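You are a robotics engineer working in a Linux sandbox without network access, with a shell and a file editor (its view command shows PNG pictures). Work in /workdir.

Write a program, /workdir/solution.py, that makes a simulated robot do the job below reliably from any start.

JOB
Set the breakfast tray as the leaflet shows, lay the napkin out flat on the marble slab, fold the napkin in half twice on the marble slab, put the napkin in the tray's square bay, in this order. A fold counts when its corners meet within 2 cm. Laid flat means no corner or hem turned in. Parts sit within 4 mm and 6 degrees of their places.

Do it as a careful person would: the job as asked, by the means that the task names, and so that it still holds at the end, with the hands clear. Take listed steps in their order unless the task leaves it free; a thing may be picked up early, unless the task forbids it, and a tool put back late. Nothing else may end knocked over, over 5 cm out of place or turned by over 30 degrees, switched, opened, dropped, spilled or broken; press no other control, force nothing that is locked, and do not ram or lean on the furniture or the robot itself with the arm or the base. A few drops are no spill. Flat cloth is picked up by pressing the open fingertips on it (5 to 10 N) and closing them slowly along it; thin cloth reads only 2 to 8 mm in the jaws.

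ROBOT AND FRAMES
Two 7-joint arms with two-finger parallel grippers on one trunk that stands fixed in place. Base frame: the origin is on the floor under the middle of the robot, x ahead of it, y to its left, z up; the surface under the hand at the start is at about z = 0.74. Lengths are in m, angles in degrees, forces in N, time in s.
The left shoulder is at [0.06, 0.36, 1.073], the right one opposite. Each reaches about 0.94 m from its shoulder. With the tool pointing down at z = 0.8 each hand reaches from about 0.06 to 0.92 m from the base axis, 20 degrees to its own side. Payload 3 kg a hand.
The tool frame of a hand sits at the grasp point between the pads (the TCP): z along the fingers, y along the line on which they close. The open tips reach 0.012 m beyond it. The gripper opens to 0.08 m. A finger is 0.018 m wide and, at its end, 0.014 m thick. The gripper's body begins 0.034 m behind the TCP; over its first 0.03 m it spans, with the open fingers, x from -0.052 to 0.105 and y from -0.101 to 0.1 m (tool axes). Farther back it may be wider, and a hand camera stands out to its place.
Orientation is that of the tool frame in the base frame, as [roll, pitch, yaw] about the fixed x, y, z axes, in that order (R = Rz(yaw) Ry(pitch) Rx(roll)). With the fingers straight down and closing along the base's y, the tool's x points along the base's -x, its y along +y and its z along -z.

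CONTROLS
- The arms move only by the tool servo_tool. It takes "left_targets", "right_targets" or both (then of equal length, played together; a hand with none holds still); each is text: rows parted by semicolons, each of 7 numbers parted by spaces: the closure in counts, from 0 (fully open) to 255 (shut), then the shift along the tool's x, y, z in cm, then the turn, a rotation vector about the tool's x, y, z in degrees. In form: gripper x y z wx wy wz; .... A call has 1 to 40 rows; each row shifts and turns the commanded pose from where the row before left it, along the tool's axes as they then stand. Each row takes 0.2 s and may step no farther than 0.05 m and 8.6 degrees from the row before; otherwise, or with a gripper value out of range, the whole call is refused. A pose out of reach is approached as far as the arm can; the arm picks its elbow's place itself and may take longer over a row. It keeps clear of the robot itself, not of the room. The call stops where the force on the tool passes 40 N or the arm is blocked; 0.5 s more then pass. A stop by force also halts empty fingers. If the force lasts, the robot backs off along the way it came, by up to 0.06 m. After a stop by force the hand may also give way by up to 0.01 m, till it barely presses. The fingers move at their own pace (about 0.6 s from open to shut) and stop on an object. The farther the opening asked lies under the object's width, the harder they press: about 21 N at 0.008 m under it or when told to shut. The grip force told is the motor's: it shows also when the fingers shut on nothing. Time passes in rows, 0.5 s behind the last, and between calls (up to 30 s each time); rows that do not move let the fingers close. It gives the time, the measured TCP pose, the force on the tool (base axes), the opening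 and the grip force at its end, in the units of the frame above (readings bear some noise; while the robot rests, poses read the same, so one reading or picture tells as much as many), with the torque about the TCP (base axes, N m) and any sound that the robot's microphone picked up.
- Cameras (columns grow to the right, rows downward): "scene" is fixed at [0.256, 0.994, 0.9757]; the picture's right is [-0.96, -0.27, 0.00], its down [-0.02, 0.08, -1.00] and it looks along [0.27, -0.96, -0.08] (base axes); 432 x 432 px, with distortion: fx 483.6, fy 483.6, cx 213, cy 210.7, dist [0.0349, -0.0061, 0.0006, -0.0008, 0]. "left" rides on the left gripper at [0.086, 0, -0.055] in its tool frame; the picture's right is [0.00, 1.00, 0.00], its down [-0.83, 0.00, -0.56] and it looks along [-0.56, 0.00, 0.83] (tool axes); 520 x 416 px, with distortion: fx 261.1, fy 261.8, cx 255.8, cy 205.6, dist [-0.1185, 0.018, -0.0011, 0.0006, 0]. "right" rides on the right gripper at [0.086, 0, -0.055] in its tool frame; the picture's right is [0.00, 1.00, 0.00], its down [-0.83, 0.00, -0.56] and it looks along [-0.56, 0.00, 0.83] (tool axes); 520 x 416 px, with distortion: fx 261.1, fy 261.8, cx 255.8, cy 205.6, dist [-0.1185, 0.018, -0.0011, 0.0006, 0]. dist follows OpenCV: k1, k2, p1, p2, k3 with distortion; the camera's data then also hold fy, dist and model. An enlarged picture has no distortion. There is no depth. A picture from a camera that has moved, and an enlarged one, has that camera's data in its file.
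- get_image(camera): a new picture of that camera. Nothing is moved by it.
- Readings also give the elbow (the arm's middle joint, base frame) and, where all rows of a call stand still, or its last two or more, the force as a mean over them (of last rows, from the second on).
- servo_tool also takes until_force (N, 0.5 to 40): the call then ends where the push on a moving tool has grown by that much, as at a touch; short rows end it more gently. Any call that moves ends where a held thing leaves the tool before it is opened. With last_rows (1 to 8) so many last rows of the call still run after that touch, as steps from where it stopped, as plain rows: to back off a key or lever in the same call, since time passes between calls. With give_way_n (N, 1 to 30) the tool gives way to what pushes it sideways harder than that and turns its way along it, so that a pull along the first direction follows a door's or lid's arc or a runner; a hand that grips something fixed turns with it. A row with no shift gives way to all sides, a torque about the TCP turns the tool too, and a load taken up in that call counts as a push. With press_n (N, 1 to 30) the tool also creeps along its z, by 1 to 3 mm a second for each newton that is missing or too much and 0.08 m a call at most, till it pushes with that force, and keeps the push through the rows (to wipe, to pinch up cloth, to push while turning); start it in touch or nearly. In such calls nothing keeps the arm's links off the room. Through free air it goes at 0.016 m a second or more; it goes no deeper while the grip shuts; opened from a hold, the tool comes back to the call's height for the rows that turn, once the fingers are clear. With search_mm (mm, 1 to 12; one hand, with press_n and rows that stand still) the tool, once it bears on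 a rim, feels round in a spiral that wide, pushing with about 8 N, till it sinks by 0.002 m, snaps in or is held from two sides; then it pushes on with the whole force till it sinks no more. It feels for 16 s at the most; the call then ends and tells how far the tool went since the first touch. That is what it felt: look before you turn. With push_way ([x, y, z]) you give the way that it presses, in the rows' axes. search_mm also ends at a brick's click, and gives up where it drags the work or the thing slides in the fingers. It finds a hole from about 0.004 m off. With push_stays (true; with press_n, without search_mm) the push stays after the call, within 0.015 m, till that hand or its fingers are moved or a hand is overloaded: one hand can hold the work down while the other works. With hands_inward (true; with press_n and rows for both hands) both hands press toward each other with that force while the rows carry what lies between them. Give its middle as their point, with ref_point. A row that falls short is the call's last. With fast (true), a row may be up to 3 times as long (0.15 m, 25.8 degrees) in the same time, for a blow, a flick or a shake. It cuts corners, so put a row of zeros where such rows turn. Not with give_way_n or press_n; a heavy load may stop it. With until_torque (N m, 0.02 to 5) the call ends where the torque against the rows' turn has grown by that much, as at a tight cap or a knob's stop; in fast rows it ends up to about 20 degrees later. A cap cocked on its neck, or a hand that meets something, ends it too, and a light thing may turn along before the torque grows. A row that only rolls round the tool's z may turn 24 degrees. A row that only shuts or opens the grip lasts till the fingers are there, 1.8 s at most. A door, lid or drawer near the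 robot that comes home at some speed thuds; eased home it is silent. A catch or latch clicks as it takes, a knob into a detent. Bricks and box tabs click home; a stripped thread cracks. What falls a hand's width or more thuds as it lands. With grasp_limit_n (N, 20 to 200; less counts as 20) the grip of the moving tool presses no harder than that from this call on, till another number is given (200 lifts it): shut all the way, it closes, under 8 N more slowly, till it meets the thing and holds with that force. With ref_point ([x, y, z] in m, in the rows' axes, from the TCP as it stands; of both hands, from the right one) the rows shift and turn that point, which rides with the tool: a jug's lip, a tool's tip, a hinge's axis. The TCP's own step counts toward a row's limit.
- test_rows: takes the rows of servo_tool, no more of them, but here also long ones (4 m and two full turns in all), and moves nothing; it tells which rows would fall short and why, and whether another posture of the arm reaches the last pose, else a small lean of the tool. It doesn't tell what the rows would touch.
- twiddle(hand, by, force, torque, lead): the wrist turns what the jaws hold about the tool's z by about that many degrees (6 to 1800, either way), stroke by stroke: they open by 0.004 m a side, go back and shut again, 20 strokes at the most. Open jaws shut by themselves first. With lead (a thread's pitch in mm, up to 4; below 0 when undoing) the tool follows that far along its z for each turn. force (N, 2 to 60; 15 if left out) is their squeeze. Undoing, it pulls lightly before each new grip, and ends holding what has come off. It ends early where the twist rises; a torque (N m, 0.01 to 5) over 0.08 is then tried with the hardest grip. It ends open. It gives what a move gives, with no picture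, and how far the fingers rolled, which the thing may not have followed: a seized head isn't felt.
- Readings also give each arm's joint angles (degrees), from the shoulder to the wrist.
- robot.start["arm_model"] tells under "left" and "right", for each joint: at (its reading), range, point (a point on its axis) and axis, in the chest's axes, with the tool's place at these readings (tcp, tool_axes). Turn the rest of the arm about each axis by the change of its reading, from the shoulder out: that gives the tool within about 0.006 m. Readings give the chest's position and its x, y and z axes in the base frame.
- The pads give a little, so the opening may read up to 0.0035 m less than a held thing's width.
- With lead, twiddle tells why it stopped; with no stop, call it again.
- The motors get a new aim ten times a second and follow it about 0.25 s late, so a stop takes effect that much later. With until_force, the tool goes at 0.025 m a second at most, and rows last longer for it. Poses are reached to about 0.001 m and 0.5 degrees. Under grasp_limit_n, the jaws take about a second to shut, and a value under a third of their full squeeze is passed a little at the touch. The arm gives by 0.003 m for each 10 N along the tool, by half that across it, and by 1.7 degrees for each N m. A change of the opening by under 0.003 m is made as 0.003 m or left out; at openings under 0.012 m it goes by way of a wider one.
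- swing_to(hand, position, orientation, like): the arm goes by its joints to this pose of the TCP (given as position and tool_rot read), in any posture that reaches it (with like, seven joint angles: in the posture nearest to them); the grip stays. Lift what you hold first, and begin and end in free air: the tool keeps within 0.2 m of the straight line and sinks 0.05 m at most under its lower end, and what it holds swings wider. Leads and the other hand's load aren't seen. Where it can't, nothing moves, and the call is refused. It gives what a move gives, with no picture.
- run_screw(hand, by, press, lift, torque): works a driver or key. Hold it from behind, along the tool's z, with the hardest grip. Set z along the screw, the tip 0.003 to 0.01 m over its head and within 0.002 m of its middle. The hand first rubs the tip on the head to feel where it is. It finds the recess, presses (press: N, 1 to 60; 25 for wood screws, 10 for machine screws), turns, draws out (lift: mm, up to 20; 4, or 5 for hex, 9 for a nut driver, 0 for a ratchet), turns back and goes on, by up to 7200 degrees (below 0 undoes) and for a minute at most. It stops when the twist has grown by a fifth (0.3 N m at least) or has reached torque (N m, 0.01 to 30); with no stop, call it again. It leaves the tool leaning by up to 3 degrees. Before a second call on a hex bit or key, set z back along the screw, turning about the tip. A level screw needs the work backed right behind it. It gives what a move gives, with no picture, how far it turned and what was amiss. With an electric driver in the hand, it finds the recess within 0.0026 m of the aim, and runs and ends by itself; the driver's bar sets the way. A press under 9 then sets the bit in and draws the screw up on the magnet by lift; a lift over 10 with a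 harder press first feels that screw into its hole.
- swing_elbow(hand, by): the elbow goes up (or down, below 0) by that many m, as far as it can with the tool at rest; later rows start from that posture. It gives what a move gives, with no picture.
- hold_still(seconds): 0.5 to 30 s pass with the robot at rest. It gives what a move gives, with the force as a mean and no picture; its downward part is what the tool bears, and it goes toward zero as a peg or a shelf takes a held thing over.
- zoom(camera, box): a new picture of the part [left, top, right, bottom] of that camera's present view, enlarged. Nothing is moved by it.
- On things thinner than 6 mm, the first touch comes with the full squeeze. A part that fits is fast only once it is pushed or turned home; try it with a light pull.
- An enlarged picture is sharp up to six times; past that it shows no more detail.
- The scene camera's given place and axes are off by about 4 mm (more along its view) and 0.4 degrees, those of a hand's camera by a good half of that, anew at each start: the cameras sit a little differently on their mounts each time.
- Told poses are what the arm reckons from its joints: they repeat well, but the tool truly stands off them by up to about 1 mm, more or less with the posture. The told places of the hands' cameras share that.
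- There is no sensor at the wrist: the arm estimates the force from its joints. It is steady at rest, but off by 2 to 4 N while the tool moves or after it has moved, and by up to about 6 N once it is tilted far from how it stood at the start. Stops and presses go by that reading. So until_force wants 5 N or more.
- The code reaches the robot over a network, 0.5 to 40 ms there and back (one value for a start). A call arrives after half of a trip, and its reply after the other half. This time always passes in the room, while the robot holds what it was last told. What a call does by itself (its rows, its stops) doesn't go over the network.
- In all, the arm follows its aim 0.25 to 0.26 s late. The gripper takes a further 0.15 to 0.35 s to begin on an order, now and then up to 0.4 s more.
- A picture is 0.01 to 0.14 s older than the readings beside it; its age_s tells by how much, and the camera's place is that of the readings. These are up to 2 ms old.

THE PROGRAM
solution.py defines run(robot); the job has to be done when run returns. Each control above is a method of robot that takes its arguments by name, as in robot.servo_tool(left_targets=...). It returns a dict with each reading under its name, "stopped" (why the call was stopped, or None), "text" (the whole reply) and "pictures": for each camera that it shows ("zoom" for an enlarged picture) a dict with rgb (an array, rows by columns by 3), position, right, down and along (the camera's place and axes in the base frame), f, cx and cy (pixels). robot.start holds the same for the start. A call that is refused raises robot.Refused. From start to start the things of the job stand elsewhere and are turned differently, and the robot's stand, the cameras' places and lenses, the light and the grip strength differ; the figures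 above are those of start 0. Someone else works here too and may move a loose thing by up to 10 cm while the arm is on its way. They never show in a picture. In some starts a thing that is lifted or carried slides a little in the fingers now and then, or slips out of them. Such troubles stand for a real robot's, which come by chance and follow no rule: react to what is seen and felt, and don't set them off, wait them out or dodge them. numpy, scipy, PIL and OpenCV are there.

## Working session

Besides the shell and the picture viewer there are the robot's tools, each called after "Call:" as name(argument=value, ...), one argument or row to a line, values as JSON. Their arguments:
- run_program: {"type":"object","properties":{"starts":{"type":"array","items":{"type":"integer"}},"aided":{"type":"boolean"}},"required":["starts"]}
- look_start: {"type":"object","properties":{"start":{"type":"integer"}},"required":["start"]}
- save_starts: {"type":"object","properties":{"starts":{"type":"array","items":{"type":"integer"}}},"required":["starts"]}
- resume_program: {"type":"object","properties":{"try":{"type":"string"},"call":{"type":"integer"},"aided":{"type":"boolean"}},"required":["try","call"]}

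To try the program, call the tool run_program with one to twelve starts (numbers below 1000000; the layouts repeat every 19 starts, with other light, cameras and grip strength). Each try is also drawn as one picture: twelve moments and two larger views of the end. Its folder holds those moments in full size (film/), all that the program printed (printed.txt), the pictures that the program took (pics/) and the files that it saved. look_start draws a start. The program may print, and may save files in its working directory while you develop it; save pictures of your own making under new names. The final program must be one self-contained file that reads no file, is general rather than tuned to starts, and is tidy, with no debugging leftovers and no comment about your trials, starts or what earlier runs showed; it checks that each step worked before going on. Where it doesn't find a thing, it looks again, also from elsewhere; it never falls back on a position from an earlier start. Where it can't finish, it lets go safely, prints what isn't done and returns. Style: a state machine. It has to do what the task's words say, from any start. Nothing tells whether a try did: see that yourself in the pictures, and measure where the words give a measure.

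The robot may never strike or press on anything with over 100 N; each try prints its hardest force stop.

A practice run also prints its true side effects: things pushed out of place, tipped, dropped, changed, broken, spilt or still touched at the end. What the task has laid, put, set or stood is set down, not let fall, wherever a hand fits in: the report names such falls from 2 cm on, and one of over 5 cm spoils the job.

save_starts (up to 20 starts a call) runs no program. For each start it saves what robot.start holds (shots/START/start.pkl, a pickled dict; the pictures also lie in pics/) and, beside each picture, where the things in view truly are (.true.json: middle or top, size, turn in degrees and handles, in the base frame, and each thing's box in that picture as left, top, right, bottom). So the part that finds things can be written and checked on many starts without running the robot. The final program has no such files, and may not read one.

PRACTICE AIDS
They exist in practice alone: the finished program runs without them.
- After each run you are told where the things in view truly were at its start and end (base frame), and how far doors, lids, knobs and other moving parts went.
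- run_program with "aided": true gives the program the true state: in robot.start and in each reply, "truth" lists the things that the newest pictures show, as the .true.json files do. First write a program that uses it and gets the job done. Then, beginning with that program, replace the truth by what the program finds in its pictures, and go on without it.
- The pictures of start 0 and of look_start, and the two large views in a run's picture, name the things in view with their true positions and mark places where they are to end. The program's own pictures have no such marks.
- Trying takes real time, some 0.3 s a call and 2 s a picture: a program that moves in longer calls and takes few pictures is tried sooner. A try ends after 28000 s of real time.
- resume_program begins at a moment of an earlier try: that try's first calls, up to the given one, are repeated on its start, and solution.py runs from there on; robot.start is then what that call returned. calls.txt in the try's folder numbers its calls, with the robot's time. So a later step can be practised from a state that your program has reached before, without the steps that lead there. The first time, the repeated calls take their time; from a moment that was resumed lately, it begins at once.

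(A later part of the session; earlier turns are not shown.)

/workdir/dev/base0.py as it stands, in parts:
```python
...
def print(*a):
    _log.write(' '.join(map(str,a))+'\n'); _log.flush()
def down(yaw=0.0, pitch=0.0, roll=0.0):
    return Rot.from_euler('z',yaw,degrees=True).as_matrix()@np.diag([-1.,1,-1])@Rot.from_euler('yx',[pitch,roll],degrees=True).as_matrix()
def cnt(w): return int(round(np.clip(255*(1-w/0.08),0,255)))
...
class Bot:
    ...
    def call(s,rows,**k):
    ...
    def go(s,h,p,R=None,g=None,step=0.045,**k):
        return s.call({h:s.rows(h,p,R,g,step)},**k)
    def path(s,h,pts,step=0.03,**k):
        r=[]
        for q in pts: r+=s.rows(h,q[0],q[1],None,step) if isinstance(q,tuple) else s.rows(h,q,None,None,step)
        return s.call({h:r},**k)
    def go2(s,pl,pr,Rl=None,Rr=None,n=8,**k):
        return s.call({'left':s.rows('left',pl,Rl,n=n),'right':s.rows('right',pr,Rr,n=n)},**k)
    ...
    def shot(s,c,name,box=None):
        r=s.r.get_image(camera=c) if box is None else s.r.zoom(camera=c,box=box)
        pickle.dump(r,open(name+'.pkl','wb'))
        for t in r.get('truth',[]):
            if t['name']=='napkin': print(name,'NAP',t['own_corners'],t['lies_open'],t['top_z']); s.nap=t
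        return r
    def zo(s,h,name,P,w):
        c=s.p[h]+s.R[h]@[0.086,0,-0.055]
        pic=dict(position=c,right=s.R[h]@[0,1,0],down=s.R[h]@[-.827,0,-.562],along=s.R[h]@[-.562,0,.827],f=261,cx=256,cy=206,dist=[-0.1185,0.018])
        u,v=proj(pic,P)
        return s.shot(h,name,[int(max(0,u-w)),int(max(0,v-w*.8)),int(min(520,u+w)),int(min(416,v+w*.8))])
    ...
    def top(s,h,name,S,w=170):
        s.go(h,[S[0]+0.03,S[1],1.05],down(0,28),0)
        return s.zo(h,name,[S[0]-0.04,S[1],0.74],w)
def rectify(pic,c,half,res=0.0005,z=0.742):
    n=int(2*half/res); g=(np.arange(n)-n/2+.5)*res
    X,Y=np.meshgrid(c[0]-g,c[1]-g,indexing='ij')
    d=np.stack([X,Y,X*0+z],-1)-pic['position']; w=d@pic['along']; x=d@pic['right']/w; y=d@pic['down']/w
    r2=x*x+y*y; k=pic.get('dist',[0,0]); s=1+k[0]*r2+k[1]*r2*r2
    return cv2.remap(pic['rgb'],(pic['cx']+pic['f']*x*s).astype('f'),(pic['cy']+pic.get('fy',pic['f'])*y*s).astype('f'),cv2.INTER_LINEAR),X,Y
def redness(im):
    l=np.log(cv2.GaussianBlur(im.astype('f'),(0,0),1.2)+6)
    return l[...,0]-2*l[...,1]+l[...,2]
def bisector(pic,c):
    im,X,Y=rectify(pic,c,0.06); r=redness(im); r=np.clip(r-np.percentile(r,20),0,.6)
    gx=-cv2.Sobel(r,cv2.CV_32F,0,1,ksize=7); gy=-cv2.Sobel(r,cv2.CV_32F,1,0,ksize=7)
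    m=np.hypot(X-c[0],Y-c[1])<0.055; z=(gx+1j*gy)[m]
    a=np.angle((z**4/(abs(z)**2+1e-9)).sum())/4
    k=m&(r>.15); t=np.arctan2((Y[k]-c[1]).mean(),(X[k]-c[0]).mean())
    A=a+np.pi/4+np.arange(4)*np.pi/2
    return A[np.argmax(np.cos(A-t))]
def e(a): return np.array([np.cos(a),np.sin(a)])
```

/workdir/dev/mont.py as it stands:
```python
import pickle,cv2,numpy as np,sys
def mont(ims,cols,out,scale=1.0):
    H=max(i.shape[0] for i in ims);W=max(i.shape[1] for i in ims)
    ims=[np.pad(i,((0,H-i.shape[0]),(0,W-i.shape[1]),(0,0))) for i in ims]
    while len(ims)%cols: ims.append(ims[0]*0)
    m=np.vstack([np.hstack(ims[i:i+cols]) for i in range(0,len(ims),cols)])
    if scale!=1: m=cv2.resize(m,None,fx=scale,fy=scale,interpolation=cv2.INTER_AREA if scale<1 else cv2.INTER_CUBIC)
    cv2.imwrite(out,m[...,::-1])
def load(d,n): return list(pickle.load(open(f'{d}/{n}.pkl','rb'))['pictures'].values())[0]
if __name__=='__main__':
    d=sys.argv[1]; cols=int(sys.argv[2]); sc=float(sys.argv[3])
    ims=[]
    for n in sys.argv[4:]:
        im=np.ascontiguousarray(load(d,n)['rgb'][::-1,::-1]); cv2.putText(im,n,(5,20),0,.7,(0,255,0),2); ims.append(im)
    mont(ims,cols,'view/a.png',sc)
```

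```bash
cd /workdir; grep -h RES runs/008_*/log.txt | sort -k2,2n -k4,4n | cut -c5-; grep -h BARE runs/008_*/log.txt
```

```text
0 sched 0 cz 0.741 z 0.7538 dt 1.6 w 0.0017 38.8 rel -0.5 -1.1 -1.4
0 sched 0 cz 0.741 z 0.7541 dt 5.5 w 0.0022 2.8 rel 0.2 1.7 -23.5
0 sched 1 cz 0.741 z 0.7534 dt 2.7 w 0.0021 35.1 rel -0.4 3.9 -7.2
0 sched 2 cz 0.741 z 0.7529 dt 2.7 w 0.0017 34.1 rel 0.5 -0.5 0.2
0 sched 2 cz 0.741 z 0.7537 dt 2.3 w 0.0015 31.2 rel -0.1 -0.9 -1.5
0 sched 2 cz 0.747 z 0.7532 dt 7.5 w 0.0019 32.5 rel -2.6 -6.1 -1.4
1 sched 1 cz 0.741 z 0.753 dt 2.3 w 0.0 23.5 rel -10.0 -11.8 -34.7
1 sched 1 cz 0.741 z 0.7535 dt 1.9 w 0.0017 39.5 rel 0.5 0.5 -0.8
1 sched 1 cz 0.741 z 0.7547 dt 2.3 w 0.0018 20.3 rel 7.4 0.8 -33.2
1 sched 2 cz 0.741 z 0.7535 dt 2.3 w 0.002 34.4 rel 1.5 1.8 -7.5
1 sched 2 cz 0.741 z 0.7535 dt 2.4 w 0.0019 30.6 rel 0.7 -0.2 2.6
1 sched 2 cz 0.742 z 0.7533 dt 7.9 w 0.0019 33.0 rel -0.4 0.3 14.0
2 sched 0 cz 0.741 z 0.7533 dt 1.5 w 0.0018 35.1 rel 1.0 0.3 -0.6
2 sched 0 cz 0.741 z 0.7538 dt 1.5 w 0.0017 20.1 rel 0.5 1.3 -1.6
2 sched 0 cz 0.741 z 0.7539 dt 1.5 w 0.0017 38.8 rel -3.4 2.8 -0.9
2 sched 1 cz 0.747 z 0.7536 dt 1.7 w 0.0024 32.9 rel -0.3 1.1 -1.0
2 sched 2 cz 0.74 z 0.7533 dt 7.5 w 0.002 33.7 rel 3.7 -1.1 -6.9
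2 sched 2 cz 0.74 z 0.7542 dt 3.3 w 0.0015 31.0 rel 3.3 -13.0 -30.5
3 sched 1 cz 0.741 z 0.7534 dt 1.8 w 0.0017 38.6 rel -1.2 -0.5 2.7
3 sched 1 cz 0.741 z 0.7536 dt 2.3 w 0.0015 31.4 rel 0.6 0.2 -0.2
3 sched 1 cz 0.742 z 0.7531 dt 1.9 w 0.0017 33.9 rel 0.9 0.0 0.1
3 sched 1 cz 0.746 z 0.7539 dt 2.7 w 0.0019 32.6 rel -3.8 -4.5 -2.0
3 sched 2 cz 0.741 z 0.7529 dt 7.4 w 0.0017 20.4 rel -0.1 1.4 -0.2
3 sched 2 cz 0.741 z 0.7533 dt 3.5 w 0.0018 35.1 rel 1.5 -0.5 -0.6
4 sched 0 cz 0.741 z 0.7531 dt 2.1 w 0.0021 19.8 rel -0.2 -5.3 -14.5
4 sched 1 cz 0.74 z 0.7538 dt 2.7 w 0.0019 30.8 rel -4.7 3.3 -17.4
4 sched 1 cz 0.741 z 0.7532 dt 3.0 w 0.002 33.1 rel -2.2 -5.8 -15.7
4 sched 1 cz 0.741 z 0.7535 dt 3.2 w 0.0021 34.8 rel -2.4 -3.3 -15.1
4 sched 1 cz 0.75 z 0.7532 dt 3.1 w 0.0019 33.3 rel -6.0 -9.0 -11.3
4 sched 2 cz 0.741 z 0.7539 dt 2.6 w 0.002 38.7 rel -7.5 -5.5 -12.8
5 sched 0 cz 0.742 z 0.7537 dt 5.5 w 0.0019 12.1 rel -12.3 -14.6 -5.6
5 sched 0 cz 0.747 z 0.7538 dt 1.1 w 0.0 25.5 rel -16.1 -9.4 -29.5
5 sched 1 cz 0.745 z 0.7537 dt 1.7 w 0.0018 19.8 rel -26.0 -7.3 -31.8
5 sched 2 cz 0.74 z 0.7535 dt 2.7 w 0.0018 35.2 rel -6.1 -16.1 -18.8
5 sched 2 cz 0.741 z 0.7533 dt 2.3 w 0.0017 33.6 rel -14.9 9.0 -19.6
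5 sched 2 cz 0.741 z 0.7536 dt 2.2 w 0.0017 39.1 rel -8.7 -10.9 -11.1
6 sched 0 cz 0.74 z 0.7535 dt 1.7 w 0.0018 35.1 rel -0.7 -14.1 -20.2
6 sched 0 cz 0.741 z 0.7535 dt 2.0 w 0.0019 30.4 rel -1.8 -8.7 -14.0
6 sched 0 cz 0.756 z 0.7534 dt 1.5 w 0.0016 33.0 rel -2.8 -1.7 -1.9
6 sched 1 cz 0.741 z 0.7533 dt 6.7 w 0.002 33.4 rel -4.7 -6.1 -12.0
6 sched 2 cz 0.741 z 0.7537 dt 3.5 w 0.002 38.7 rel -2.7 -9.1 -13.0
6 sched 2 cz 0.742 z 0.7536 dt 3.5 w 0.0018 19.8 rel -16.1 -8.9 -30.8
7 sched 0 cz 0.741 z 0.7535 dt 1.7 w 0.0 27.2 rel -12.1 -11.7 -34.8
7 sched 0 cz 0.741 z 0.7536 dt 1.6 w 0.0017 34.3 rel 0.6 4.2 -0.8
7 sched 1 cz 0.741 z 0.753 dt 2.3 w 0.0017 19.9 rel 1.4 -0.4 -0.9
7 sched 1 cz 0.741 z 0.754 dt 2.1 w 0.0 24.7 rel -9.8 -10.2 -33.7
7 sched 1 cz 0.747 z 0.7542 dt 2.3 w 0.0019 32.8 rel -1.7 -5.6 -2.4
7 sched 2 cz 0.741 z 0.7535 dt 2.5 w 0.0 30.2 rel -17.0 -19.0 -33.2
8 sched 0 cz 0.741 z 0.7531 dt 5.5 w 0.0003 0.1 rel -14.8 -16.3 -32.0
8 sched 0 cz 0.741 z 0.7539 dt 5.5 w 0.0 30.3 rel -11.3 -16.6 -33.4
8 sched 0 cz 0.744 z 0.7536 dt 5.6 w 0.0017 3.3 rel -6.4 -9.2 -31.1
8 sched 0 cz 0.748 z 0.7542 dt 5.5 w 0.0 0.0 rel -9.2 -15.6 -27.8
8 sched 1 cz 0.741 z 0.7534 dt 1.7 w 0.0 27.4 rel -16.9 -18.7 -35.5
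8 sched 1 cz 0.741 z 0.7536 dt 2.1 w 0.0 24.4 rel -18.4 -17.5 -32.8
9 sched 0 cz 0.741 z 0.7533 dt 2.1 w 0.0 23.1 rel -43.0 -24.4 -34.1
9 sched 0 cz 0.741 z 0.754 dt 2.4 w 0.0 19.0 rel -32.2 -29.7 -33.0
9 sched 1 cz 0.741 z 0.7539 dt 1.7 w 0.0 28.2 rel -37.4 -36.2 -33.4
9 sched 2 cz 0.741 z 0.7532 dt 3.5 w 0.0017 19.9 rel -10.0 -39.5 -20.6
9 sched 2 cz 0.741 z 0.7533 dt 3.0 w 0.0 27.4 rel -36.1 -44.1 -35.4
9 sched 2 cz 0.741 z 0.7534 dt 2.7 w 0.0016 32.7 rel -17.3 -16.0 12.3
10 sched 0 cz 0.741 z 0.7533 dt 1.5 w 0.0 22.3 rel -32.9 -6.2 -34.7
10 sched 0 cz 0.741 z 0.754 dt 1.5 w 0.0014 33.7 rel -17.5 5.4 -21.2
10 sched 0 cz 0.755 z 0.7542 dt 1.5 w 0.0016 32.9 rel -18.8 0.5 11.5
10 sched 1 cz 0.741 z 0.7543 dt 2.0 w 0.0 30.4 rel -34.5 -4.1 -32.8
10 sched 2 cz 0.741 z 0.7532 dt 6.3 w 0.0007 0.0 rel -30.5 -4.9 -35.2
10 sched 2 cz 0.741 z 0.7538 dt 2.1 w 0.0 23.6 rel -31.2 -6.2 -33.3
11 sched 0 cz 0.741 z 0.7537 dt 2.1 w 0.0019 27.4 rel -22.6 -20.5 -6.7
11 sched 0 cz 0.741 z 0.7537 dt 5.6 w 0.0023 3.9 rel -6.4 -20.1 -12.8
11 sched 1 cz 0.74 z 0.7533 dt 2.9 w 0.0018 20.3 rel 7.5 -31.2 -21.0
11 sched 1 cz 0.74 z 0.7537 dt 2.1 w 0.0 26.4 rel -13.8 -27.5 -35.3
11 sched 2 cz 0.741 z 0.7536 dt 3.1 w 0.0018 34.6 rel -7.1 -19.3 -5.0
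11 sched 2 cz 0.747 z 0.754 dt 3.3 w 0.0 25.4 rel -16.9 -29.0 -28.2
BARE [0.3952, 0.1064, 0.752]
BARE [0.2955, -0.0181, 0.7391]
BARE [0.5031, 0.0044, 0.7537]
BARE [0.4749, 0.1852, 0.7525]
BARE [0.3832, 0.066, 0.7522]
BARE [0.4623, 0.1337, 0.7533]
```

```bash
cd /workdir; cat >> dev/base0.py <<'E'
def wrap(a): return (a+180)%360-180
def scoop_pose(c,a,a0=0.012,roll=3,near=0):
    q=np.array(c[:2])+a0*e(a); yaw=near+(np.degrees(a)-near)%180-90
    ax=np.array([*e(a+np.pi/2),0])
    return q,Rot.from_rotvec(-np.radians(roll)*ax).as_matrix()@down(yaw),yaw
def scoop(b,h,c,a,w=0.04,a0=0.012,roll=3,near=0,lift=0.775,tilt=None):
    q,R,yaw=scoop_pose(c,a,a0,roll,near)
    if tilt is not None: R=Rot.from_rotvec(tilt,degrees=True).as_matrix()@R
    b.go(h,[*q,0.83],R,cnt(w)); b.go(h,[*q,0.762]); b.go(h,[*q,0.745],step=0.004,until_force=5)
    b.g[h]=255
    b.call({h:['%d 0 0 0 0 0 0'%g for g in [cnt(w),cnt(w),cnt(.014),255]]},press_n=7)
    b.go(h,[*(q+0.005*e(a)),lift],step=0.02)
    print('SCOOP',h,b.last[h+'_grip_width'],b.last[h+'_gripper_force'])
    return b.last[h+'_grip_width']>0.001,yaw
def exposure(pic,c):
    im,X,Y=rectify(pic,c,0.06); r=redness(im); m=(r>np.percentile(r,10)+.15).astype('u1')
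    m=cv2.morphologyEx(np.pad(m,40),cv2.MORPH_CLOSE,cv2.getStructuringElement(2,(51,51)))[40:-40,40:-40]>0
    k=np.hypot(X-c[0],Y-c[1])<0.04
    return m[k].mean(),np.arctan2((Y[k&m]-c[1]).mean(),(X[k&m]-c[0]).mean())
def release2(b,outl,outr,z=0.83):
    b.g={'left':cnt(.016),'right':cnt(.016)}
    pl,pr=b.p['left'],b.p['right']
    b.go2(pl,pr,n=1)
    b.go2(pl+[*(0.008*np.array(outl)),0.01],pr+[*(0.008*np.array(outr)),0.01],n=2)
    b.go2([*b.p['left'][:2],z],[*b.p['right'][:2],z],n=3)
E
cat dev/base0.py > solution.py; cat >> solution.py <<'E'
def run(robot):
    b=Bot(robot)
    T={t['name']:t for t in robot.start['truth']}
    tr=T['breakfast tray']['centre']; S=np.array([tr[0]+0.007,tr[1]+0.346])
    b.go('left',[0.45,0.40,1.05],down())
    pic=b.top('right','a0',S)['pictures']['zoom']
    c=b.nap['own_corners'][3]; a=bisector(pic,c)
    b.go('right',[c[0],c[1],0.9],down(0))
    ok,yaw=scoop(b,'right',c,a)
    b.go('right',[S[0]-0.05,S[1]+0.14,1.19],down(0),step=0.04)
    b.path('right',[[S[0]-0.05,S[1]+0.04,1.02],[S[0]-0.05,S[1]-0.16,0.82],[S[0]-0.05,S[1]-0.20,0.79]])
    b.go('left',[S[0]-0.02,S[1]+0.06,1.0],down(0,25),0)
    pic=b.zo('left','a1',[S[0]-0.05,S[1],0.74],180)['pictures']['zoom']
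    ex=[(exposure(pic,b.nap['own_corners'][i]),i) for i in (0,2)]; print(ex)
    (f,a),i=min(ex); c=b.nap['own_corners'][i]
    b.go('left',[c[0],c[1],0.92],down(0))
    ok,yaw=scoop(b,'left',c,a,w=0.034,a0=0.008)
    b.go2([S[0]-0.1,S[1]+0.11,1.10],[S[0]-0.1,S[1]-0.11,1.10],down(-45),down(45),n=14)
    b.go2([S[0]-0.1,S[1]+0.16,1.10],[S[0]-0.1,S[1]-0.16,1.10],n=10,until_force=5)
    b.shot('left','a2')
    hw=(b.p['left'][1]-b.p['right'][1])/2-0.004; print('HW',hw)
    def two(x,z,n): b.go2([x,S[1]+hw,z],[x,S[1]-hw,z],n=n)
    two(S[0]-0.24,1.08,5); two(S[0]-0.24,0.99,4); two(S[0]-0.05,0.80,10); two(S[0]+0.10,0.758,8)
    release2(b,[.7,.7],[.7,-.7])
    b.go2([0.5,0.35,1.0],[0.5,-0.35,1.0],down(),down(),n=9)
    b.top('right','a3',S)
E
```

```text
(no output)
```

Call:
run_program(
  starts=[1,2,7,10],
  aided=true,
)

```text
start 1: the program ran to its end; ended at 55 s after 32 calls; force stops 0; side effects: none; picture: runs/009_start1/film.png
truly, at the start (base frame, m): blue coffee beaker middle [0.672, 0.2, 0.773], turned -5.0 degrees; small honey pot middle [0.672, 0.307, 0.766], turned 75.0 degrees; yellow egg cup middle [0.588, 0.185, 0.763], turned -89.0 degrees; boiled egg middle [0.45, 0.362, 0.767], turned 161.0 degrees; salt shaker middle [0.512, 0.217, 0.769], turned 134.0 degrees; pepper shaker middle [0.744, 0.307, 0.769], turned 138.0 degrees; green butter pot middle [0.451, 0.226, 0.754], turned -135.0 degrees; napkin middle [0.537, -0.094, 0.753], its own corners [[0.565, -0.07, 0.74], [0.629, -0.139, 0.75], [0.541, -0.24, 0.741], [0.404, -0.033, 0.742]], 35% lying open; marble slab top [0.595, -0.06, 0.74], turned 90.0 degrees; tray's square bay top [0.521, -0.406, 0.747], turned -90.0 degrees; breakfast tray middle [0.588,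 -0.406, 0.756], turned -90.0 degrees; wooden egg rest middle [0.56, 0.32, 0.749], turned -90.0 degrees; cork stopper middle [0.615, -0.603, 0.765], turned -90.0 degrees; level float middle [0.54, -0.605, 0.785], turned -90.0 degrees; breakfast leaflet middle [0.821, -0.058, 0.873], turned -88.0 degrees; clear sight tube middle [0.685, -0.605, 0.774], turned -90.0 degrees
truly, at the end (base frame, m): blue coffee beaker middle [0.672, 0.2, 0.773], turned -5.0 degrees; small honey pot middle [0.672, 0.307, 0.766], turned 75.0 degrees; yellow egg cup middle [0.588, 0.185, 0.763], turned -89.0 degrees; boiled egg middle [0.45, 0.362, 0.767], turned 161.0 degrees; salt shaker middle [0.512, 0.217, 0.769], turned 134.0 degrees; pepper shaker middle [0.744, 0.307, 0.769], turned 138.0 degrees; green butter pot middle [0.451, 0.226, 0.754], turned -135.0 degrees; napkin middle [0.549, -0.045, 0.741], its own corners [[0.711, 0.095, 0.758], [0.402, 0.128, 0.741], [0.374, -0.195, 0.741], [0.699, -0.217, 0.744]], 99% lying open; marble slab top [0.595, -0.06, 0.74], turned 90.0 degrees; tray's square bay top [0.521, -0.406, 0.747], turned -90.0 degrees; fat ball middle [0.455, 0.45, 0.781], turned -90.0 degrees; wooden egg rest middle [0.56, 0.32, 0.749], turned -90.0 degrees; fat ball middle [0.455, 0.53, 0.781], turned -90.0 degrees; red feeder roof middle [0.625, 0.5, 0.78], turned 0.0 degrees; breakfast leaflet middle [0.841, -0.059, 0.873], turned -90.0 degrees; fat ball middle [0.455, 0.61, 0.781], turned -90.0 degrees

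start 2: the program ran to its end; ended at 60 s after 32 calls; force stops 0; side effects: none; picture: runs/009_start2/film.png
truly, at the start (base frame, m): blue coffee beaker middle [0.672, 0.186, 0.773], turned 3.0 degrees; small honey pot middle [0.627, 0.346, 0.766], turned 31.0 degrees; yellow egg cup middle [0.807, 0.224, 0.763], turned 154.0 degrees; boiled egg middle [0.515, 0.178, 0.767], turned 150.0 degrees; salt shaker middle [0.61, 0.202, 0.769], turned -177.0 degrees; pepper shaker middle [0.435, 0.189, 0.769], turned -88.0 degrees; green butter pot middle [0.377, 0.278, 0.754], turned 22.0 degrees; napkin middle [0.513, -0.109, 0.757], its own corners [[0.552, -0.064, 0.741], [0.596, -0.12, 0.759], [0.563, -0.176, 0.749], [0.392, -0.033, 0.741]], 31% lying open; marble slab top [0.545, -0.06, 0.74], turned 90.0 degrees; tray's square bay top [0.471, -0.406, 0.747], turned -90.0 degrees; wooden egg rest middle [0.51, 0.32, 0.749], turned -90.0 degrees; breakfast tray middle [0.538, -0.406, 0.756], turned -90.0 degrees; fat ball middle [0.405, 0.45, 0.781], turned -90.0 degrees; red feeder roof middle [0.575, 0.5, 0.78], turned 0.0 degrees; fat ball middle [0.405, 0.53, 0.781], turned -90.0 degrees; level float middle [0.49, -0.605, 0.785], turned -90.0 degrees
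truly, at the end (base frame, m): blue coffee beaker middle [0.702, 0.205, 0.773], turned 37.0 degrees; small honey pot middle [0.627, 0.346, 0.766], turned 31.0 degrees; yellow egg cup middle [0.807, 0.224, 0.763], turned 154.0 degrees; boiled egg middle [0.515, 0.178, 0.767], turned 150.0 degrees; salt shaker middle [0.61, 0.202, 0.769], turned -177.0 degrees; pepper shaker middle [0.435, 0.189, 0.769], turned -88.0 degrees; green butter pot middle [0.377, 0.278, 0.754], turned 22.0 degrees; napkin middle [0.502, -0.058, 0.741], its own corners [[0.669, 0.093, 0.751], [0.349, 0.112, 0.741], [0.331, -0.212, 0.746], [0.643, -0.216, 0.748]], 100% lying open; marble slab top [0.545, -0.06, 0.74], turned 90.0 degrees; tray's square bay top [0.471, -0.406, 0.747], turned -90.0 degrees; wooden egg rest middle [0.51, 0.32, 0.749], turned -90.0 degrees; red feeder roof middle [0.575, 0.5, 0.78], turned 0.0 degrees; fat ball middle [0.405, 0.53, 0.781], turned -90.0 degrees; breakfast leaflet middle [0.826, -0.055, 0.873], turned -89.0 degrees; fat ball middle [0.405, 0.61, 0.781], turned -90.0 degrees

start 7: the program ran to its end; ended at 52 s after 32 calls; force stops 0; side effects: none; picture: runs/009_start7/film.png
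truly, at the start (base frame, m): blue coffee beaker middle [0.793, 0.245, 0.773], turned 3.0 degrees; small honey pot middle [0.454, 0.31, 0.766], turned 166.0 degrees; yellow egg cup middle [0.704, 0.205, 0.763], turned 140.0 degrees; boiled egg middle [0.671, 0.292, 0.767], turned -22.0 degrees; salt shaker middle [0.493, 0.371, 0.769], turned 16.0 degrees; pepper shaker middle [0.427, 0.217, 0.769], turned 45.0 degrees; green butter pot middle [0.591, 0.216, 0.754], turned 87.0 degrees; napkin middle [0.581, -0.077, 0.755], its own corners [[0.612, -0.044, 0.741], [0.671, -0.105, 0.741], [0.61, -0.187, 0.744], [0.451, 0.006, 0.741]], 36% lying open; marble slab top [0.595, -0.06, 0.74], turned 90.0 degrees; tray's square bay top [0.521, -0.406, 0.747], turned -90.0 degrees; wooden egg rest middle [0.56, 0.32, 0.749], turned -90.0 degrees; breakfast tray middle [0.588, -0.406, 0.756], turned -90.0 degrees; fat ball middle [0.455, 0.45, 0.781], turned -90.0 degrees; red feeder roof middle [0.625, 0.5, 0.78], turned 0.0 degrees; fat ball middle [0.455, 0.53, 0.781], turned -90.0 degrees; cork stopper middle [0.615, -0.603, 0.765], turned -90.0 degrees
truly, at the end (base frame, m): blue coffee beaker middle [0.793, 0.245, 0.773], turned 3.0 degrees; small honey pot middle [0.454, 0.31, 0.766], turned 166.0 degrees; yellow egg cup middle [0.704, 0.205, 0.763], turned 140.0 degrees; boiled egg middle [0.671, 0.292, 0.767], turned -22.0 degrees; salt shaker middle [0.493, 0.371, 0.769], turned 16.0 degrees; pepper shaker middle [0.427, 0.217, 0.769], turned 45.0 degrees; green butter pot middle [0.591, 0.216, 0.754], turned 87.0 degrees; napkin middle [0.576, -0.054, 0.743], its own corners [[0.418, -0.213, 0.741], [0.441, 0.102, 0.751], [0.744, 0.079, 0.747], [0.689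, -0.191, 0.762]], 85% lying open; marble slab top [0.595, -0.06, 0.74], turned 90.0 degrees; tray's square bay top [0.521, -0.406, 0.747], turned -90.0 degrees; fat ball middle [0.455, 0.45, 0.781], turned -90.0 degrees; wooden egg rest middle [0.56, 0.32, 0.749], turned -90.0 degrees; fat ball middle [0.455, 0.53, 0.781], turned -90.0 degrees; red feeder roof middle [0.625, 0.5, 0.78], turned 0.0 degrees; fat ball middle [0.455, 0.61, 0.781], turned -90.0 degrees; breakfast leaflet middle [0.887, -0.06, 0.873], turned -90.0 degrees

start 10: the program ran to its end; ended at 62 s after 32 calls; force stops 0; side effects: none; picture: runs/009_start10/film.png
truly, at the start (base frame, m): blue coffee beaker middle [0.683, 0.288, 0.773], turned -123.0 degrees; small honey pot middle [0.837, 0.403, 0.766], turned -150.0 degrees; yellow egg cup middle [0.565, 0.287, 0.763], turned -112.0 degrees; boiled egg middle [0.578, 0.421, 0.772], turned -108.0 degrees; salt shaker middle [0.663, 0.413, 0.769], turned 47.0 degrees; pepper shaker middle [0.763, 0.352, 0.769], turned 172.0 degrees; green butter pot middle [0.411, 0.303, 0.754], turned -161.0 degrees; napkin middle [0.606, 0.014, 0.755], its own corners [[0.626, 0.041, 0.741], [0.688, -0.016, 0.741], [0.604, -0.111, 0.741], [0.472, 0.086, 0.741]], 37% lying open; marble slab top [0.595, 0.04, 0.74], turned 90.0 degrees; tray's square bay top [0.521, -0.306, 0.747], turned -90.0 degrees; breakfast tray middle [0.588, -0.306, 0.756], turned -90.0 degrees; wooden egg rest middle [0.578, 0.421, 0.749], turned -108.0 degrees; fat ball middle [0.455, 0.55, 0.781], turned -90.0 degrees; red feeder roof middle [0.625, 0.6, 0.78], turned 0.0 degrees; cork stopper middle [0.615, -0.503, 0.765], turned -90.0 degrees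; clear sight tube middle [0.685, -0.505, 0.774], turned -90.0 degrees
truly, at the end (base frame, m): blue coffee beaker middle [0.683, 0.288, 0.773], turned -123.0 degrees; small honey pot middle [0.837, 0.403, 0.766], turned -150.0 degrees; yellow egg cup middle [0.565, 0.287, 0.763], turned -112.0 degrees; boiled egg middle [0.578, 0.421, 0.772], turned -108.0 degrees; salt shaker middle [0.663, 0.413, 0.769], turned 47.0 degrees; pepper shaker middle [0.763, 0.352, 0.769], turned 172.0 degrees; green butter pot middle [0.411, 0.303, 0.754], turned -161.0 degrees; napkin middle [0.66, 0.103, 0.75], its own corners [[0.755, 0.169, 0.759], [0.609, 0.178, 0.756], [0.72, 0.171, 0.749], [0.693, -0.099, 0.753]], 30% lying open; marble slab top [0.595, 0.04, 0.74], turned 90.0 degrees; tray's square bay top [0.521, -0.306, 0.747], turned -90.0 degrees; wooden egg rest middle [0.578, 0.421, 0.749], turned -108.0 degrees; fat ball middle [0.455, 0.55, 0.781], turned -90.0 degrees; breakfast leaflet middle [0.883, 0.041, 0.873], turned -90.0 degrees; red feeder roof middle [0.625, 0.6, 0.78], turned 0.0 degrees; fat ball middle [0.455, 0.63, 0.781], turned -90.0 degrees; fat ball middle [0.455, 0.71, 0.781], turned -90.0 degrees
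```

```bash
cd /workdir; grep -E "SCOOP|HW|a3 NAP|^\[" runs/009_*/log.txt | cut -c9-190;  python3 -c "
import sys; sys.path.insert(0,'dev')
from mont import *
ims=[load(f'runs/009_start{s}',n)['rgb'][::-1,::-1] for n in ['a1','a3'] for s in [1,2,7,10]]
mont(ims,4,'view/a.png',0.9)"
```

```text
_start1/log.txt:SCOOP right 0.0014 24.1
_start1/log.txt:[((np.float64(0.2756614282872489), np.float64(-2.7821425025480524)), 0), ((np.float64(0.8973045554008355), np.float64(-2.7799255160067373)), 2)]
_start1/log.txt:SCOOP left 0.0014 23.5
_start1/log.txt:HW 0.15255
_start1/log.txt:a3 NAP [[0.711, 0.095, 0.758], [0.402, 0.128, 0.741], [0.374, -0.195, 0.741], [0.699, -0.217, 0.744]] 0.99 0.758
_start10/log.txt:SCOOP right 0.0017 33.9
_start10/log.txt:[((np.float64(0.49348518002784963), np.float64(-1.3845313037986728)), 0), ((np.float64(0.6846031430276507), np.float64(-1.3639587088784157)), 2)]
_start10/log.txt:SCOOP left 0.0024 34.3
_start10/log.txt:HW 0.13529999999999998
_start10/log.txt:a3 NAP [[0.755, 0.169, 0.759], [0.609, 0.178, 0.756], [0.72, 0.171, 0.749], [0.693, -0.099, 0.753]] 0.3 0.781
_start2/log.txt:SCOOP right 0.0018 35.5
_start2/log.txt:[((np.float64(0.4141137855579869), np.float64(-2.5512153921149823)), 0), ((np.float64(1.0), np.float64(0.0)), 2)]
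_start2/log.txt:SCOOP left 0.0066 20.1
_start2/log.txt:HW 0.156
_start2/log.txt:a3 NAP [[0.669, 0.093, 0.751], [0.349, 0.112, 0.741], [0.331, -0.212, 0.746], [0.643, -0.216, 0.748]] 1.0 0.751
_start7/log.txt:SCOOP right 0.0016 32.7
_start7/log.txt:[((np.float64(0.6326337776009548), np.float64(-1.0125509040263474)), 0), ((np.float64(0.7647205092500498), np.float64(-1.7944629042926799)), 2)]
_start7/log.txt:SCOOP left 0.0016 33.1
_start7/log.txt:HW 0.13319999999999999
_start7/log.txt:a3 NAP [[0.418, -0.213, 0.741], [0.441, 0.102, 0.751], [0.744, 0.079, 0.747], [0.689, -0.191, 0.762]] 0.85 0.764
```

View /workdir/view/a.png

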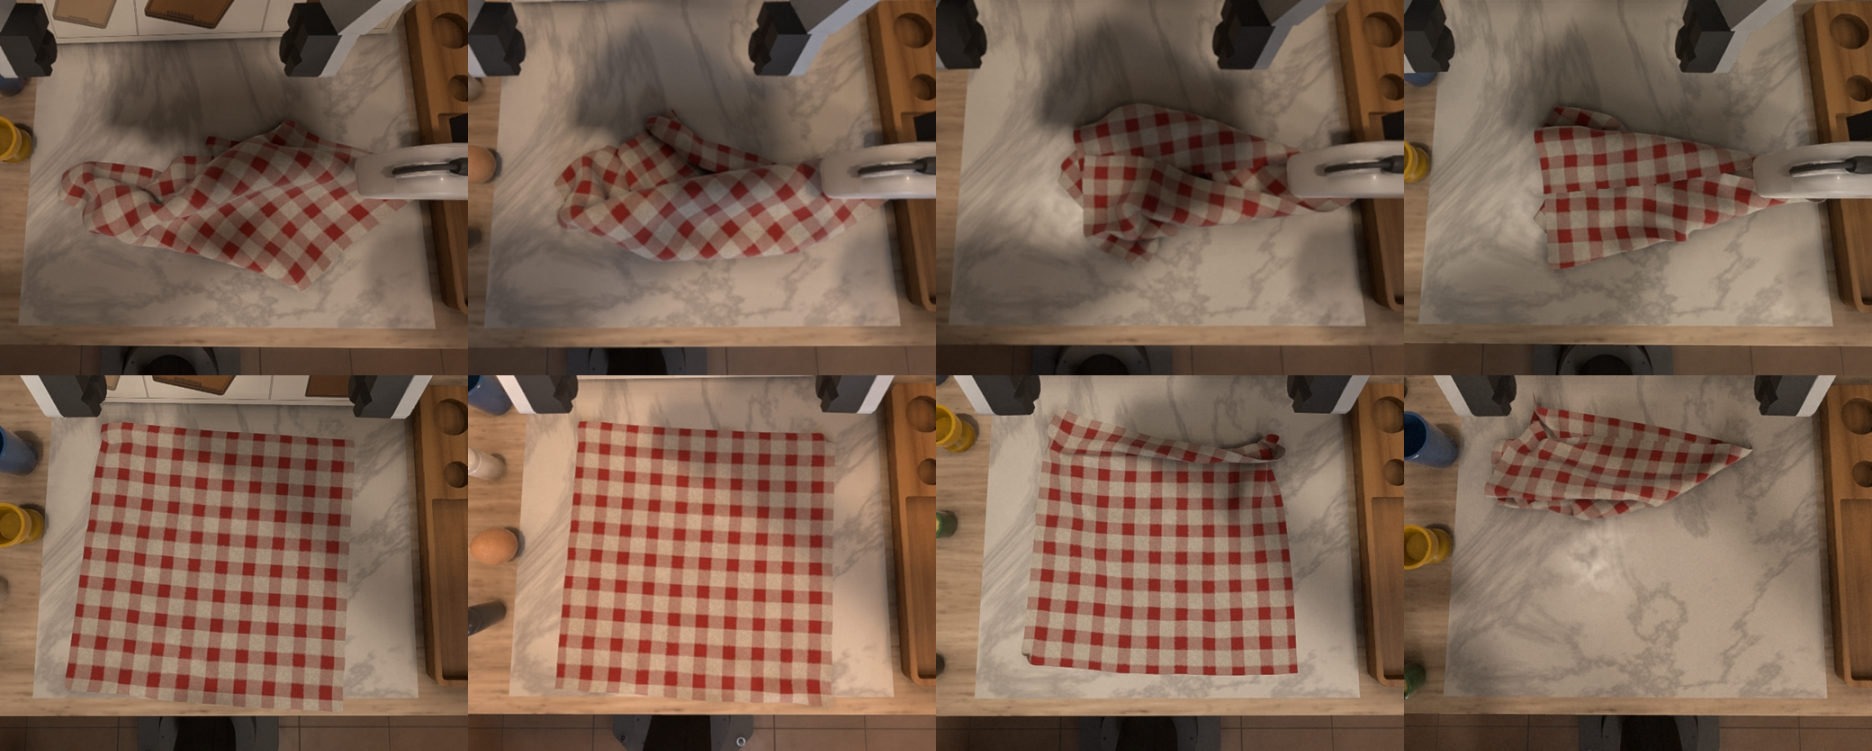

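```bash
cd /workdir
mkdir -p src; cat > src/10_base.py <<'E'
"""Sets the breakfast tray, lays the napkin flat, folds it twice and puts it in the tray's bay."""
import cv2
import numpy as np
from scipy import ndimage, optimize
from scipy.spatial.transform import Rotation

TABLE = 0.74
HANDS = ("left", "right")
SIDE = {"left": 1, "right": -1}
OTHER = {"left": "right", "right": "left"}
SHOULDER = {"left": np.array([0.06, 0.36]), "right": np.array([0.06, -0.36])}
WRIST_RANGE = {"left": (-195, 105), "right": (-105, 195)}
OPEN = 0.08
TIP = 0.012
CAMERA_AT = np.array([0.086, 0.0, -0.055])
CAMERA_PITCH = 34.0


class Trouble(Exception):
    """A step did not work out."""


# ---------------------------------------------------------------- geometry

def unit(degrees):
    a = np.radians(degrees)
    return np.stack([np.cos(a), np.sin(a)], -1)


def bearing(v):
    v = np.asarray(v)
    return np.degrees(np.arctan2(v[..., 1], v[..., 0]))


def wrap(degrees, period=360.0):
    return (degrees + period / 2) % period - period / 2


def norm(v):
    return np.linalg.norm(v, axis=-1)


def lift(xy, z):
    xy = np.asarray(xy, float)[..., :2]
    return np.concatenate([xy, np.broadcast_to(z, xy.shape[:-1])[..., None]], -1)


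def to_world(frame, points):
    """Points given in a planar frame (x, y, heading) as points of the base frame."""
    points = np.array(points, float)
    points[..., :2] = frame[:2] + points[..., :1] * unit(frame[2]) + points[..., 1:2] * unit(frame[2] + 90)
    return points


def to_frame(frame, points):
    points = np.array(points, float)
    d = points[..., :2] - frame[:2]
    points[..., :2] = np.stack([d @ unit(frame[2]), d @ unit(frame[2] + 90)], -1)
    return points


def pose(xy, z, yaw, pitch=0.0, lean=(0.0, 0.0)):
    """A tool pose as (x, y, z, yaw, tilt about x, tilt about y).

    Yaw is the way the camera faces. Pitch tilts the wrist that way, about the closing line; lean tilts it
    toward a direction of the base frame, by the vector's length in degrees.
    """
    toward = pitch * unit(yaw) + lean
    return np.array([xy[0], xy[1], z, yaw, -toward[1], toward[0]], float)


def shifted(p, dx=0.0, dy=0.0, dz=0.0):
    return p + [dx, dy, dz, 0, 0, 0]


def at_height(p, z):
    return shifted(p, dz=z - p[2])


def axes(p):
    tilt = Rotation.from_rotvec([p[4], p[5], 0], degrees=True)
    return (tilt * Rotation.from_euler("z", p[3], degrees=True)).as_matrix() @ np.diag([-1.0, 1.0, -1.0])


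def pose_from(position, rot, near_yaw):
    matrix = Rotation.from_euler("xyz", rot, degrees=True).as_matrix()
    up = -matrix[:, 2]
    axis = np.cross([0, 0, 1], up)
    tilt = axis / max(norm(axis), 1e-9) * np.arccos(np.clip(up[2], -1, 1))
    yaw = bearing(-(Rotation.from_rotvec(-tilt).as_matrix() @ matrix)[:, 0])
    return np.array([*position, near_yaw + wrap(yaw - near_yaw), *np.degrees(tilt[:2])])


def viewpoint(target, distance, yaw, slant=0.0):
    """The pose whose camera looks at a table point from that far, slanted from straight down."""
    p = pose((0, 0), 0, yaw, CAMERA_PITCH - slant)
    back = np.array([*(-np.sin(np.radians(slant)) * unit(yaw)), np.cos(np.radians(slant))])
    p[:3] = lift(target, TABLE) + distance * back - axes(p) @ CAMERA_AT
    return p


def wrist_allows(hand, p):
    low, high = WRIST_RANGE[hand]
    return low <= p[3] - bearing(p[:2] - SHOULDER[hand]) <= high


# ---------------------------------------------------------------- pictures

def box_points(x, y, z):
    return np.array([[a, b, c] for a in x for b in y for c in z])


class View:
    """A picture of a hand camera with its place, corrected by that camera's calibration."""

    def __init__(self, picture, tool, opening, correction):
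        self.rgb = picture["rgb"]
        self.size = np.array(self.rgb.shape[1::-1])
        self.focal = np.array([picture["f"], picture.get("fy", picture["f"])])
        self.middle = np.array([picture["cx"], picture["cy"]])
        self.dist = np.array(picture.get("dist", np.zeros(5)), float)
        self.told_position = np.array(picture["position"], float)
        self.told_axes = np.array([picture["right"], picture["down"], picture["along"]], float).T
        self.tool, self.opening = tool, opening
        self.correct(correction)
        self.free = self._unhidden()
        self._log = self._gradient = None

    def correct(self, correction):
        self.position = self.told_position + self.told_axes @ correction[:3]
        self.axes = self.told_axes @ Rotation.from_rotvec(correction[3:]).as_matrix()

    def project(self, points):
        d = (np.asarray(points) - self.position) @ self.axes
        depth = np.maximum(d[..., 2], 1e-3)
        x, y = np.clip(d[..., 0] / depth, -2, 2), np.clip(d[..., 1] / depth, -2, 2)
        k1, k2, p1, p2, _ = self.dist
        r2 = x * x + y * y
        k = 1 + k1 * r2 + k2 * r2 * r2
        bent = [x * k + 2 * p1 * x * y + p2 * (r2 + 2 * x * x), y * k + p1 * (r2 + 2 * y * y) + 2 * p2 * x * y]
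        return np.stack(bent, -1) * self.focal + self.middle

    def ground(self, pixels, z=TABLE):
        """Where the rays of these pixels meet the level z."""
        flat = ((np.asarray(pixels, float) - self.middle) / self.focal).reshape(-1, 1, 2)
        rays = lift(cv2.undistortPoints(flat, np.eye(3), self.dist)[:, 0], 1.0) @ self.axes.T
        return (self.position + rays * ((z - self.position[2]) / rays[:, 2:]))[:, :2]

    def _unhidden(self):
        """The pixels that the hand's own fingers and body leave free."""
        free = np.ones(self.rgb.shape[:2], np.uint8)
        gap = self.opening / 2
        blocks = [box_points((-0.03, 0.022), (-0.1, 0.1), (-0.04, -0.032))]
        for s in (-1, 1):
            pad = box_points((-0.011, 0.011), (s * (gap - 0.002), s * (gap + 0.016)), (-0.009, 0.014))
            root = box_points((-0.012, 0.012), (s * (gap + 0.004), s * (gap + 0.028)), (-0.04, -0.026))
            blocks += [pad, np.vstack([pad[::2], root])]
        for block in blocks:
            pixels = self.project(self.tool[:3] + block @ axes(self.tool).T)
            cv2.fillConvexPoly(free, cv2.convexHull(np.round(pixels).astype(np.int32)), 0)
        free[[0, -1]] = free[:, [0, -1]] = 0
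        return free

    def sample(self, image, pixels, border=cv2.BORDER_REPLICATE):
        flat = np.asarray(pixels, np.float32).reshape(-1, 2)
        padded = np.pad(flat, ((0, -len(flat) % 512), (0, 0))).reshape(-1, 512, 2)
        values = cv2.remap(image, padded, None, cv2.INTER_LINEAR, borderMode=border)
        return values.reshape(-1, *image.shape[2:])[:len(flat)].reshape(*pixels.shape[:-1], *image.shape[2:])

    def sees(self, pixels):
        return self.sample(self.free, pixels, cv2.BORDER_CONSTANT) > 0

    @property
    def log(self):
        """Log colours, in which shade and colour cast only add a constant."""
        if self._log is None:
            self._log = np.log(cv2.GaussianBlur(self.rgb.astype(np.float32), (0, 0), 0.9) + 8)
        return self._log

    def from_above(self, grid, z=TABLE):
        """The log colours at the points of a grid on the level z, and which of them are in sight."""
        pixels = self.project(lift(grid, z))
        return self.sample(self.log, pixels), self.sees(pixels)


def make_grid(low, high, step):
    x, y = (np.arange(a, b + step / 2, step) for a, b in zip(low, high))
    return np.stack(np.meshgrid(x, y, indexing="ij"), -1)


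# ---------------------------------------------------------------- the arms

def counts(opening):
    return int(round(np.clip(255 * (1 - opening / OPEN), 0, 255)))


class Arms:
    """Moves the hands to poses of the base frame and takes their pictures."""

    def __init__(self, robot):
        self.robot = robot
        self.reading = robot.start
        self.aim = {hand: np.zeros(6) for hand in HANDS}
        self.aim = {hand: self.measured(hand) for hand in HANDS}
        self.closure = {hand: counts(self.opening(hand)) for hand in HANDS}
        self.correction = {hand: np.zeros(6) for hand in HANDS}
        self.lens = {}

    def measured(self, hand):
        return pose_from(self.reading[hand + "_position"], self.reading[hand + "_tool_rot"], self.aim[hand][3])

    def opening(self, hand):
        return self.reading[hand + "_grip_width"]

    def force(self, hand):
        return np.array(self.reading.get(hand + "_mean force", self.reading[hand + "_force"]))

    def _track(self, paths, step, turn):
        """The poses, row by row, that take each hand through its waypoints in step with the other."""
        tracks = {hand: [self.aim[hand]] for hand in paths}
        for goals in zip(*paths.values()):
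            spans = [goal - track[-1] for goal, track in zip(goals, tracks.values())]
            n = max(max(norm(s[:3]) / step, np.hypot(s[3], norm(s[4:])) * 1.15 / turn) for s in spans)
            n = max(1, int(np.ceil(n - 1e-6)))
            for span, track in zip(spans, tracks.values()):
                start = track[-1]
                track += [start + span * (i + 1) / n for i in range(n)]
        return tracks

    def _rows(self, hand, track):
        rows = []
        for a, b in zip(track, track[1:]):
            shift = axes(a).T @ (b[:3] - a[:3]) * 100
            turn = Rotation.from_matrix(axes(a).T @ axes(b)).as_rotvec(degrees=True)
            rows.append(f"{self.closure[hand]} " + " ".join(f"{v:.4f}" for v in (*shift, *turn)))
        return rows

    def _servo(self, rows, **options):
        self.reading = self.robot.servo_tool(**{h + "_targets": ";".join(r) for h, r in rows.items()}, **options)
        return self.reading["stopped"]

    def move_both(self, paths, step=0.045, turn=8.4, settle=0, **options):
        """Runs the waypoints of one hand or both. Tells why the move ended early, or None."""
        tracks = self._track(paths, step, turn)
        tracks = {hand: track + [track[-1]] * settle for hand, track in tracks.items()}
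        for first in range(0, len(next(iter(tracks.values()))) - 1, 40):
            part = {hand: track[first:first + 41] for hand, track in tracks.items()}
            stopped = self._servo({hand: self._rows(hand, track) for hand, track in part.items()}, **options)
            for hand, track in part.items():
                self.aim[hand] = track[-1]
                miss = self.measured(hand) - track[-1]
                if stopped or norm(miss[:3]) > 0.003 or norm(miss[3:]) > 1.5:
                    self.aim[hand] = self.measured(hand)
                if not stopped and (norm(miss[:3]) > 0.012 or norm(miss[3:]) > 5):
                    stopped = "fell short"
            if stopped:
                return stopped
        return None

    def move(self, hand, *waypoints, **options):
        return self.move_both({hand: waypoints}, **options)

    def home_in(self, hand, goal, tolerance=0.0006):
        """Takes out what a free hand's measured pose still lacks of the goal."""
        for _ in range(3):
            miss = goal - self.measured(hand)
            if norm(miss[:3]) < tolerance and norm(miss[3:]) < 0.6:
                break
            if self.move(hand, self.aim[hand] + miss, settle=1):
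                return
        self.aim[hand] = goal.copy()

    def reaches(self, paths):
        """Whether the arms can follow these waypoints from where they are."""
        if not all(wrist_allows(hand, p) for hand, path in paths.items() for p in path):
            return False
        tracks = self._track(paths, 0.15, 30)
        rows = {hand + "_targets": ";".join(self._rows(hand, track)) for hand, track in tracks.items()}
        try:
            return "fall short" not in self.robot.test_rows(**rows)["text"]
        except self.robot.Refused:
            return False

    def set_opening(self, hand, opening):
        """The opening that the next move goes to."""
        self.closure[hand] = counts(opening)

    def grip(self, hand, *openings, **options):
        self.set_opening(hand, openings[-1])
        return self._servo({hand: [f"{counts(w)} 0 0 0 0 0 0" for w in openings]}, **options)

    def look(self, hand):
        picture = self.robot.get_image(camera=hand)["pictures"][hand]
        return View(picture, self.measured(hand), self.opening(hand), self.correction[hand])

    def zoom(self, hand, points):
        """An enlarged picture that takes in these points, as far as the camera sees them."""
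        whole = self.lens.get(hand) or self.look(hand)
        self.lens[hand] = whole
        tool = self.measured(hand)
        in_tool = (np.reshape(points, (-1, 3)) - tool[:3]) @ axes(tool)
        pixels = whole.project(whole.tool[:3] + in_tool @ axes(whole.tool).T)
        low, high = np.clip(pixels.min(0), 0, whole.size), np.clip(pixels.max(0), 0, whole.size)
        span = whole.size * np.clip(np.max((high - low) / whole.size), 0.17, 1.0)
        corner = np.clip((low + high - span) / 2, 0, whole.size - span)
        box = [int(v) for v in (*corner, *(corner + span))]
        picture = self.robot.zoom(camera=hand, box=box)["pictures"]["zoom"]
        return View(picture, tool, self.opening(hand), self.correction[hand])

E
cat > dev/devlog.py <<'E'

# ---- dev only
import pickle as _pk, time as _time
_logf = open('log.txt', 'a')
np.set_printoptions(precision=4, suppress=True, linewidth=200)
def print(*a):
    _logf.write(' '.join(map(str, a)) + '\n'); _logf.flush()
_N = [0]
def keep(name, view):
    _pk.dump(dict(pic=dict(rgb=view.rgb, f=view.focal[0], fy=view.focal[1], cx=view.middle[0], cy=view.middle[1], dist=view.dist, position=view.told_position,
        right=view.told_axes[:, 0], down=view.told_axes[:, 1], along=view.told_axes[:, 2]), tool=view.tool, opening=view.opening), open(name + '.pkl', 'wb'))
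    return view
E
cat src/10_base.py dev/devlog.py > solution.py; cat >> solution.py <<'E'
def run(robot):
    a=Arms(robot)
    T={t['name']:t for t in robot.start['truth']}
    S=np.array(T["tray's square bay"]['top'][:2])+[0.074,0.346]
    def go(h,p,name):
        r=a.move(h,p,settle=2); print(name,r,a.measured(h)-p); keep(name,a.look(h))
    park={h:pose((0.42,0.40*SIDE[h]),1.06,0) for h in HANDS}
    a.move_both({h:[at_height(a.aim[h],1.08),park[h]] for h in HANDS})
    go('right',viewpoint((0.56,-0.12),0.50,0,12),'r0')
    for y in (0.0,):
        keep('leaf',a.zoom('right',[[S[0]+0.16,S[1]-0.22,0.74],[S[0]+0.28,S[1]-0.06,0.87]]))
    go('right',viewpoint(S+[-0.05,0],0.40,20,5),'r1')
    go('right',viewpoint(S+[-0.05,0],0.30,100,25),'r2')
    go('right',viewpoint(S+[-0.08,0],0.36,170,10),'r3')
    go('right',viewpoint(S+[-0.02,0],0.27,60,15),'r4')
    go('right',viewpoint(S+[0.03,-0.346],0.30,0,10),'t0')
    keep('t0z',a.zoom('right',box_points(S[0]+np.array([0.02,0.18]),S[1]-0.346+np.array([-.12,.12]),[0.76])))
    go('right',viewpoint(S+[0.09,-0.346],0.22,0,40),'t1')
    a.move('right',park['right'])
    go('left',viewpoint(S+[-0.05,0],0.40,-20,5),'l1')
    go('left',viewpoint(S+[-0.05,0],0.30,-100,25),'l2')
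    go('left',viewpoint(S+[-0.08,0],0.36,-170,10),'l3')
    go('left',viewpoint(S+[-0.02,0],0.27,-60,15),'l4')
    go('left',viewpoint(S+[-0.05,0.34],0.36,0,10),'p0')
    keep('p0z',a.zoom('left',box_points(S[0]+np.array([-0.21,0.1]),S[1]+np.array([.2,.48]),[0.76])))
    go('left',viewpoint(S+[0.16,0.34],0.38,0,25),'p1')
    keep('p1z',a.zoom('left',box_points(S[0]+np.array([0.0,0.35]),S[1]+np.array([.2,.48]),[0.76])))
    go('left',viewpoint(S+[0.02,0.32],0.38,-60,20),'p2')
    print(robot.test_rows(left_targets='0 0 5 0 0 0 0')['text'])
    _pk.dump(dict(S=S,truth=robot.start['truth']),open('truth.pkl','wb'))
E
```

```text
(no output)
```

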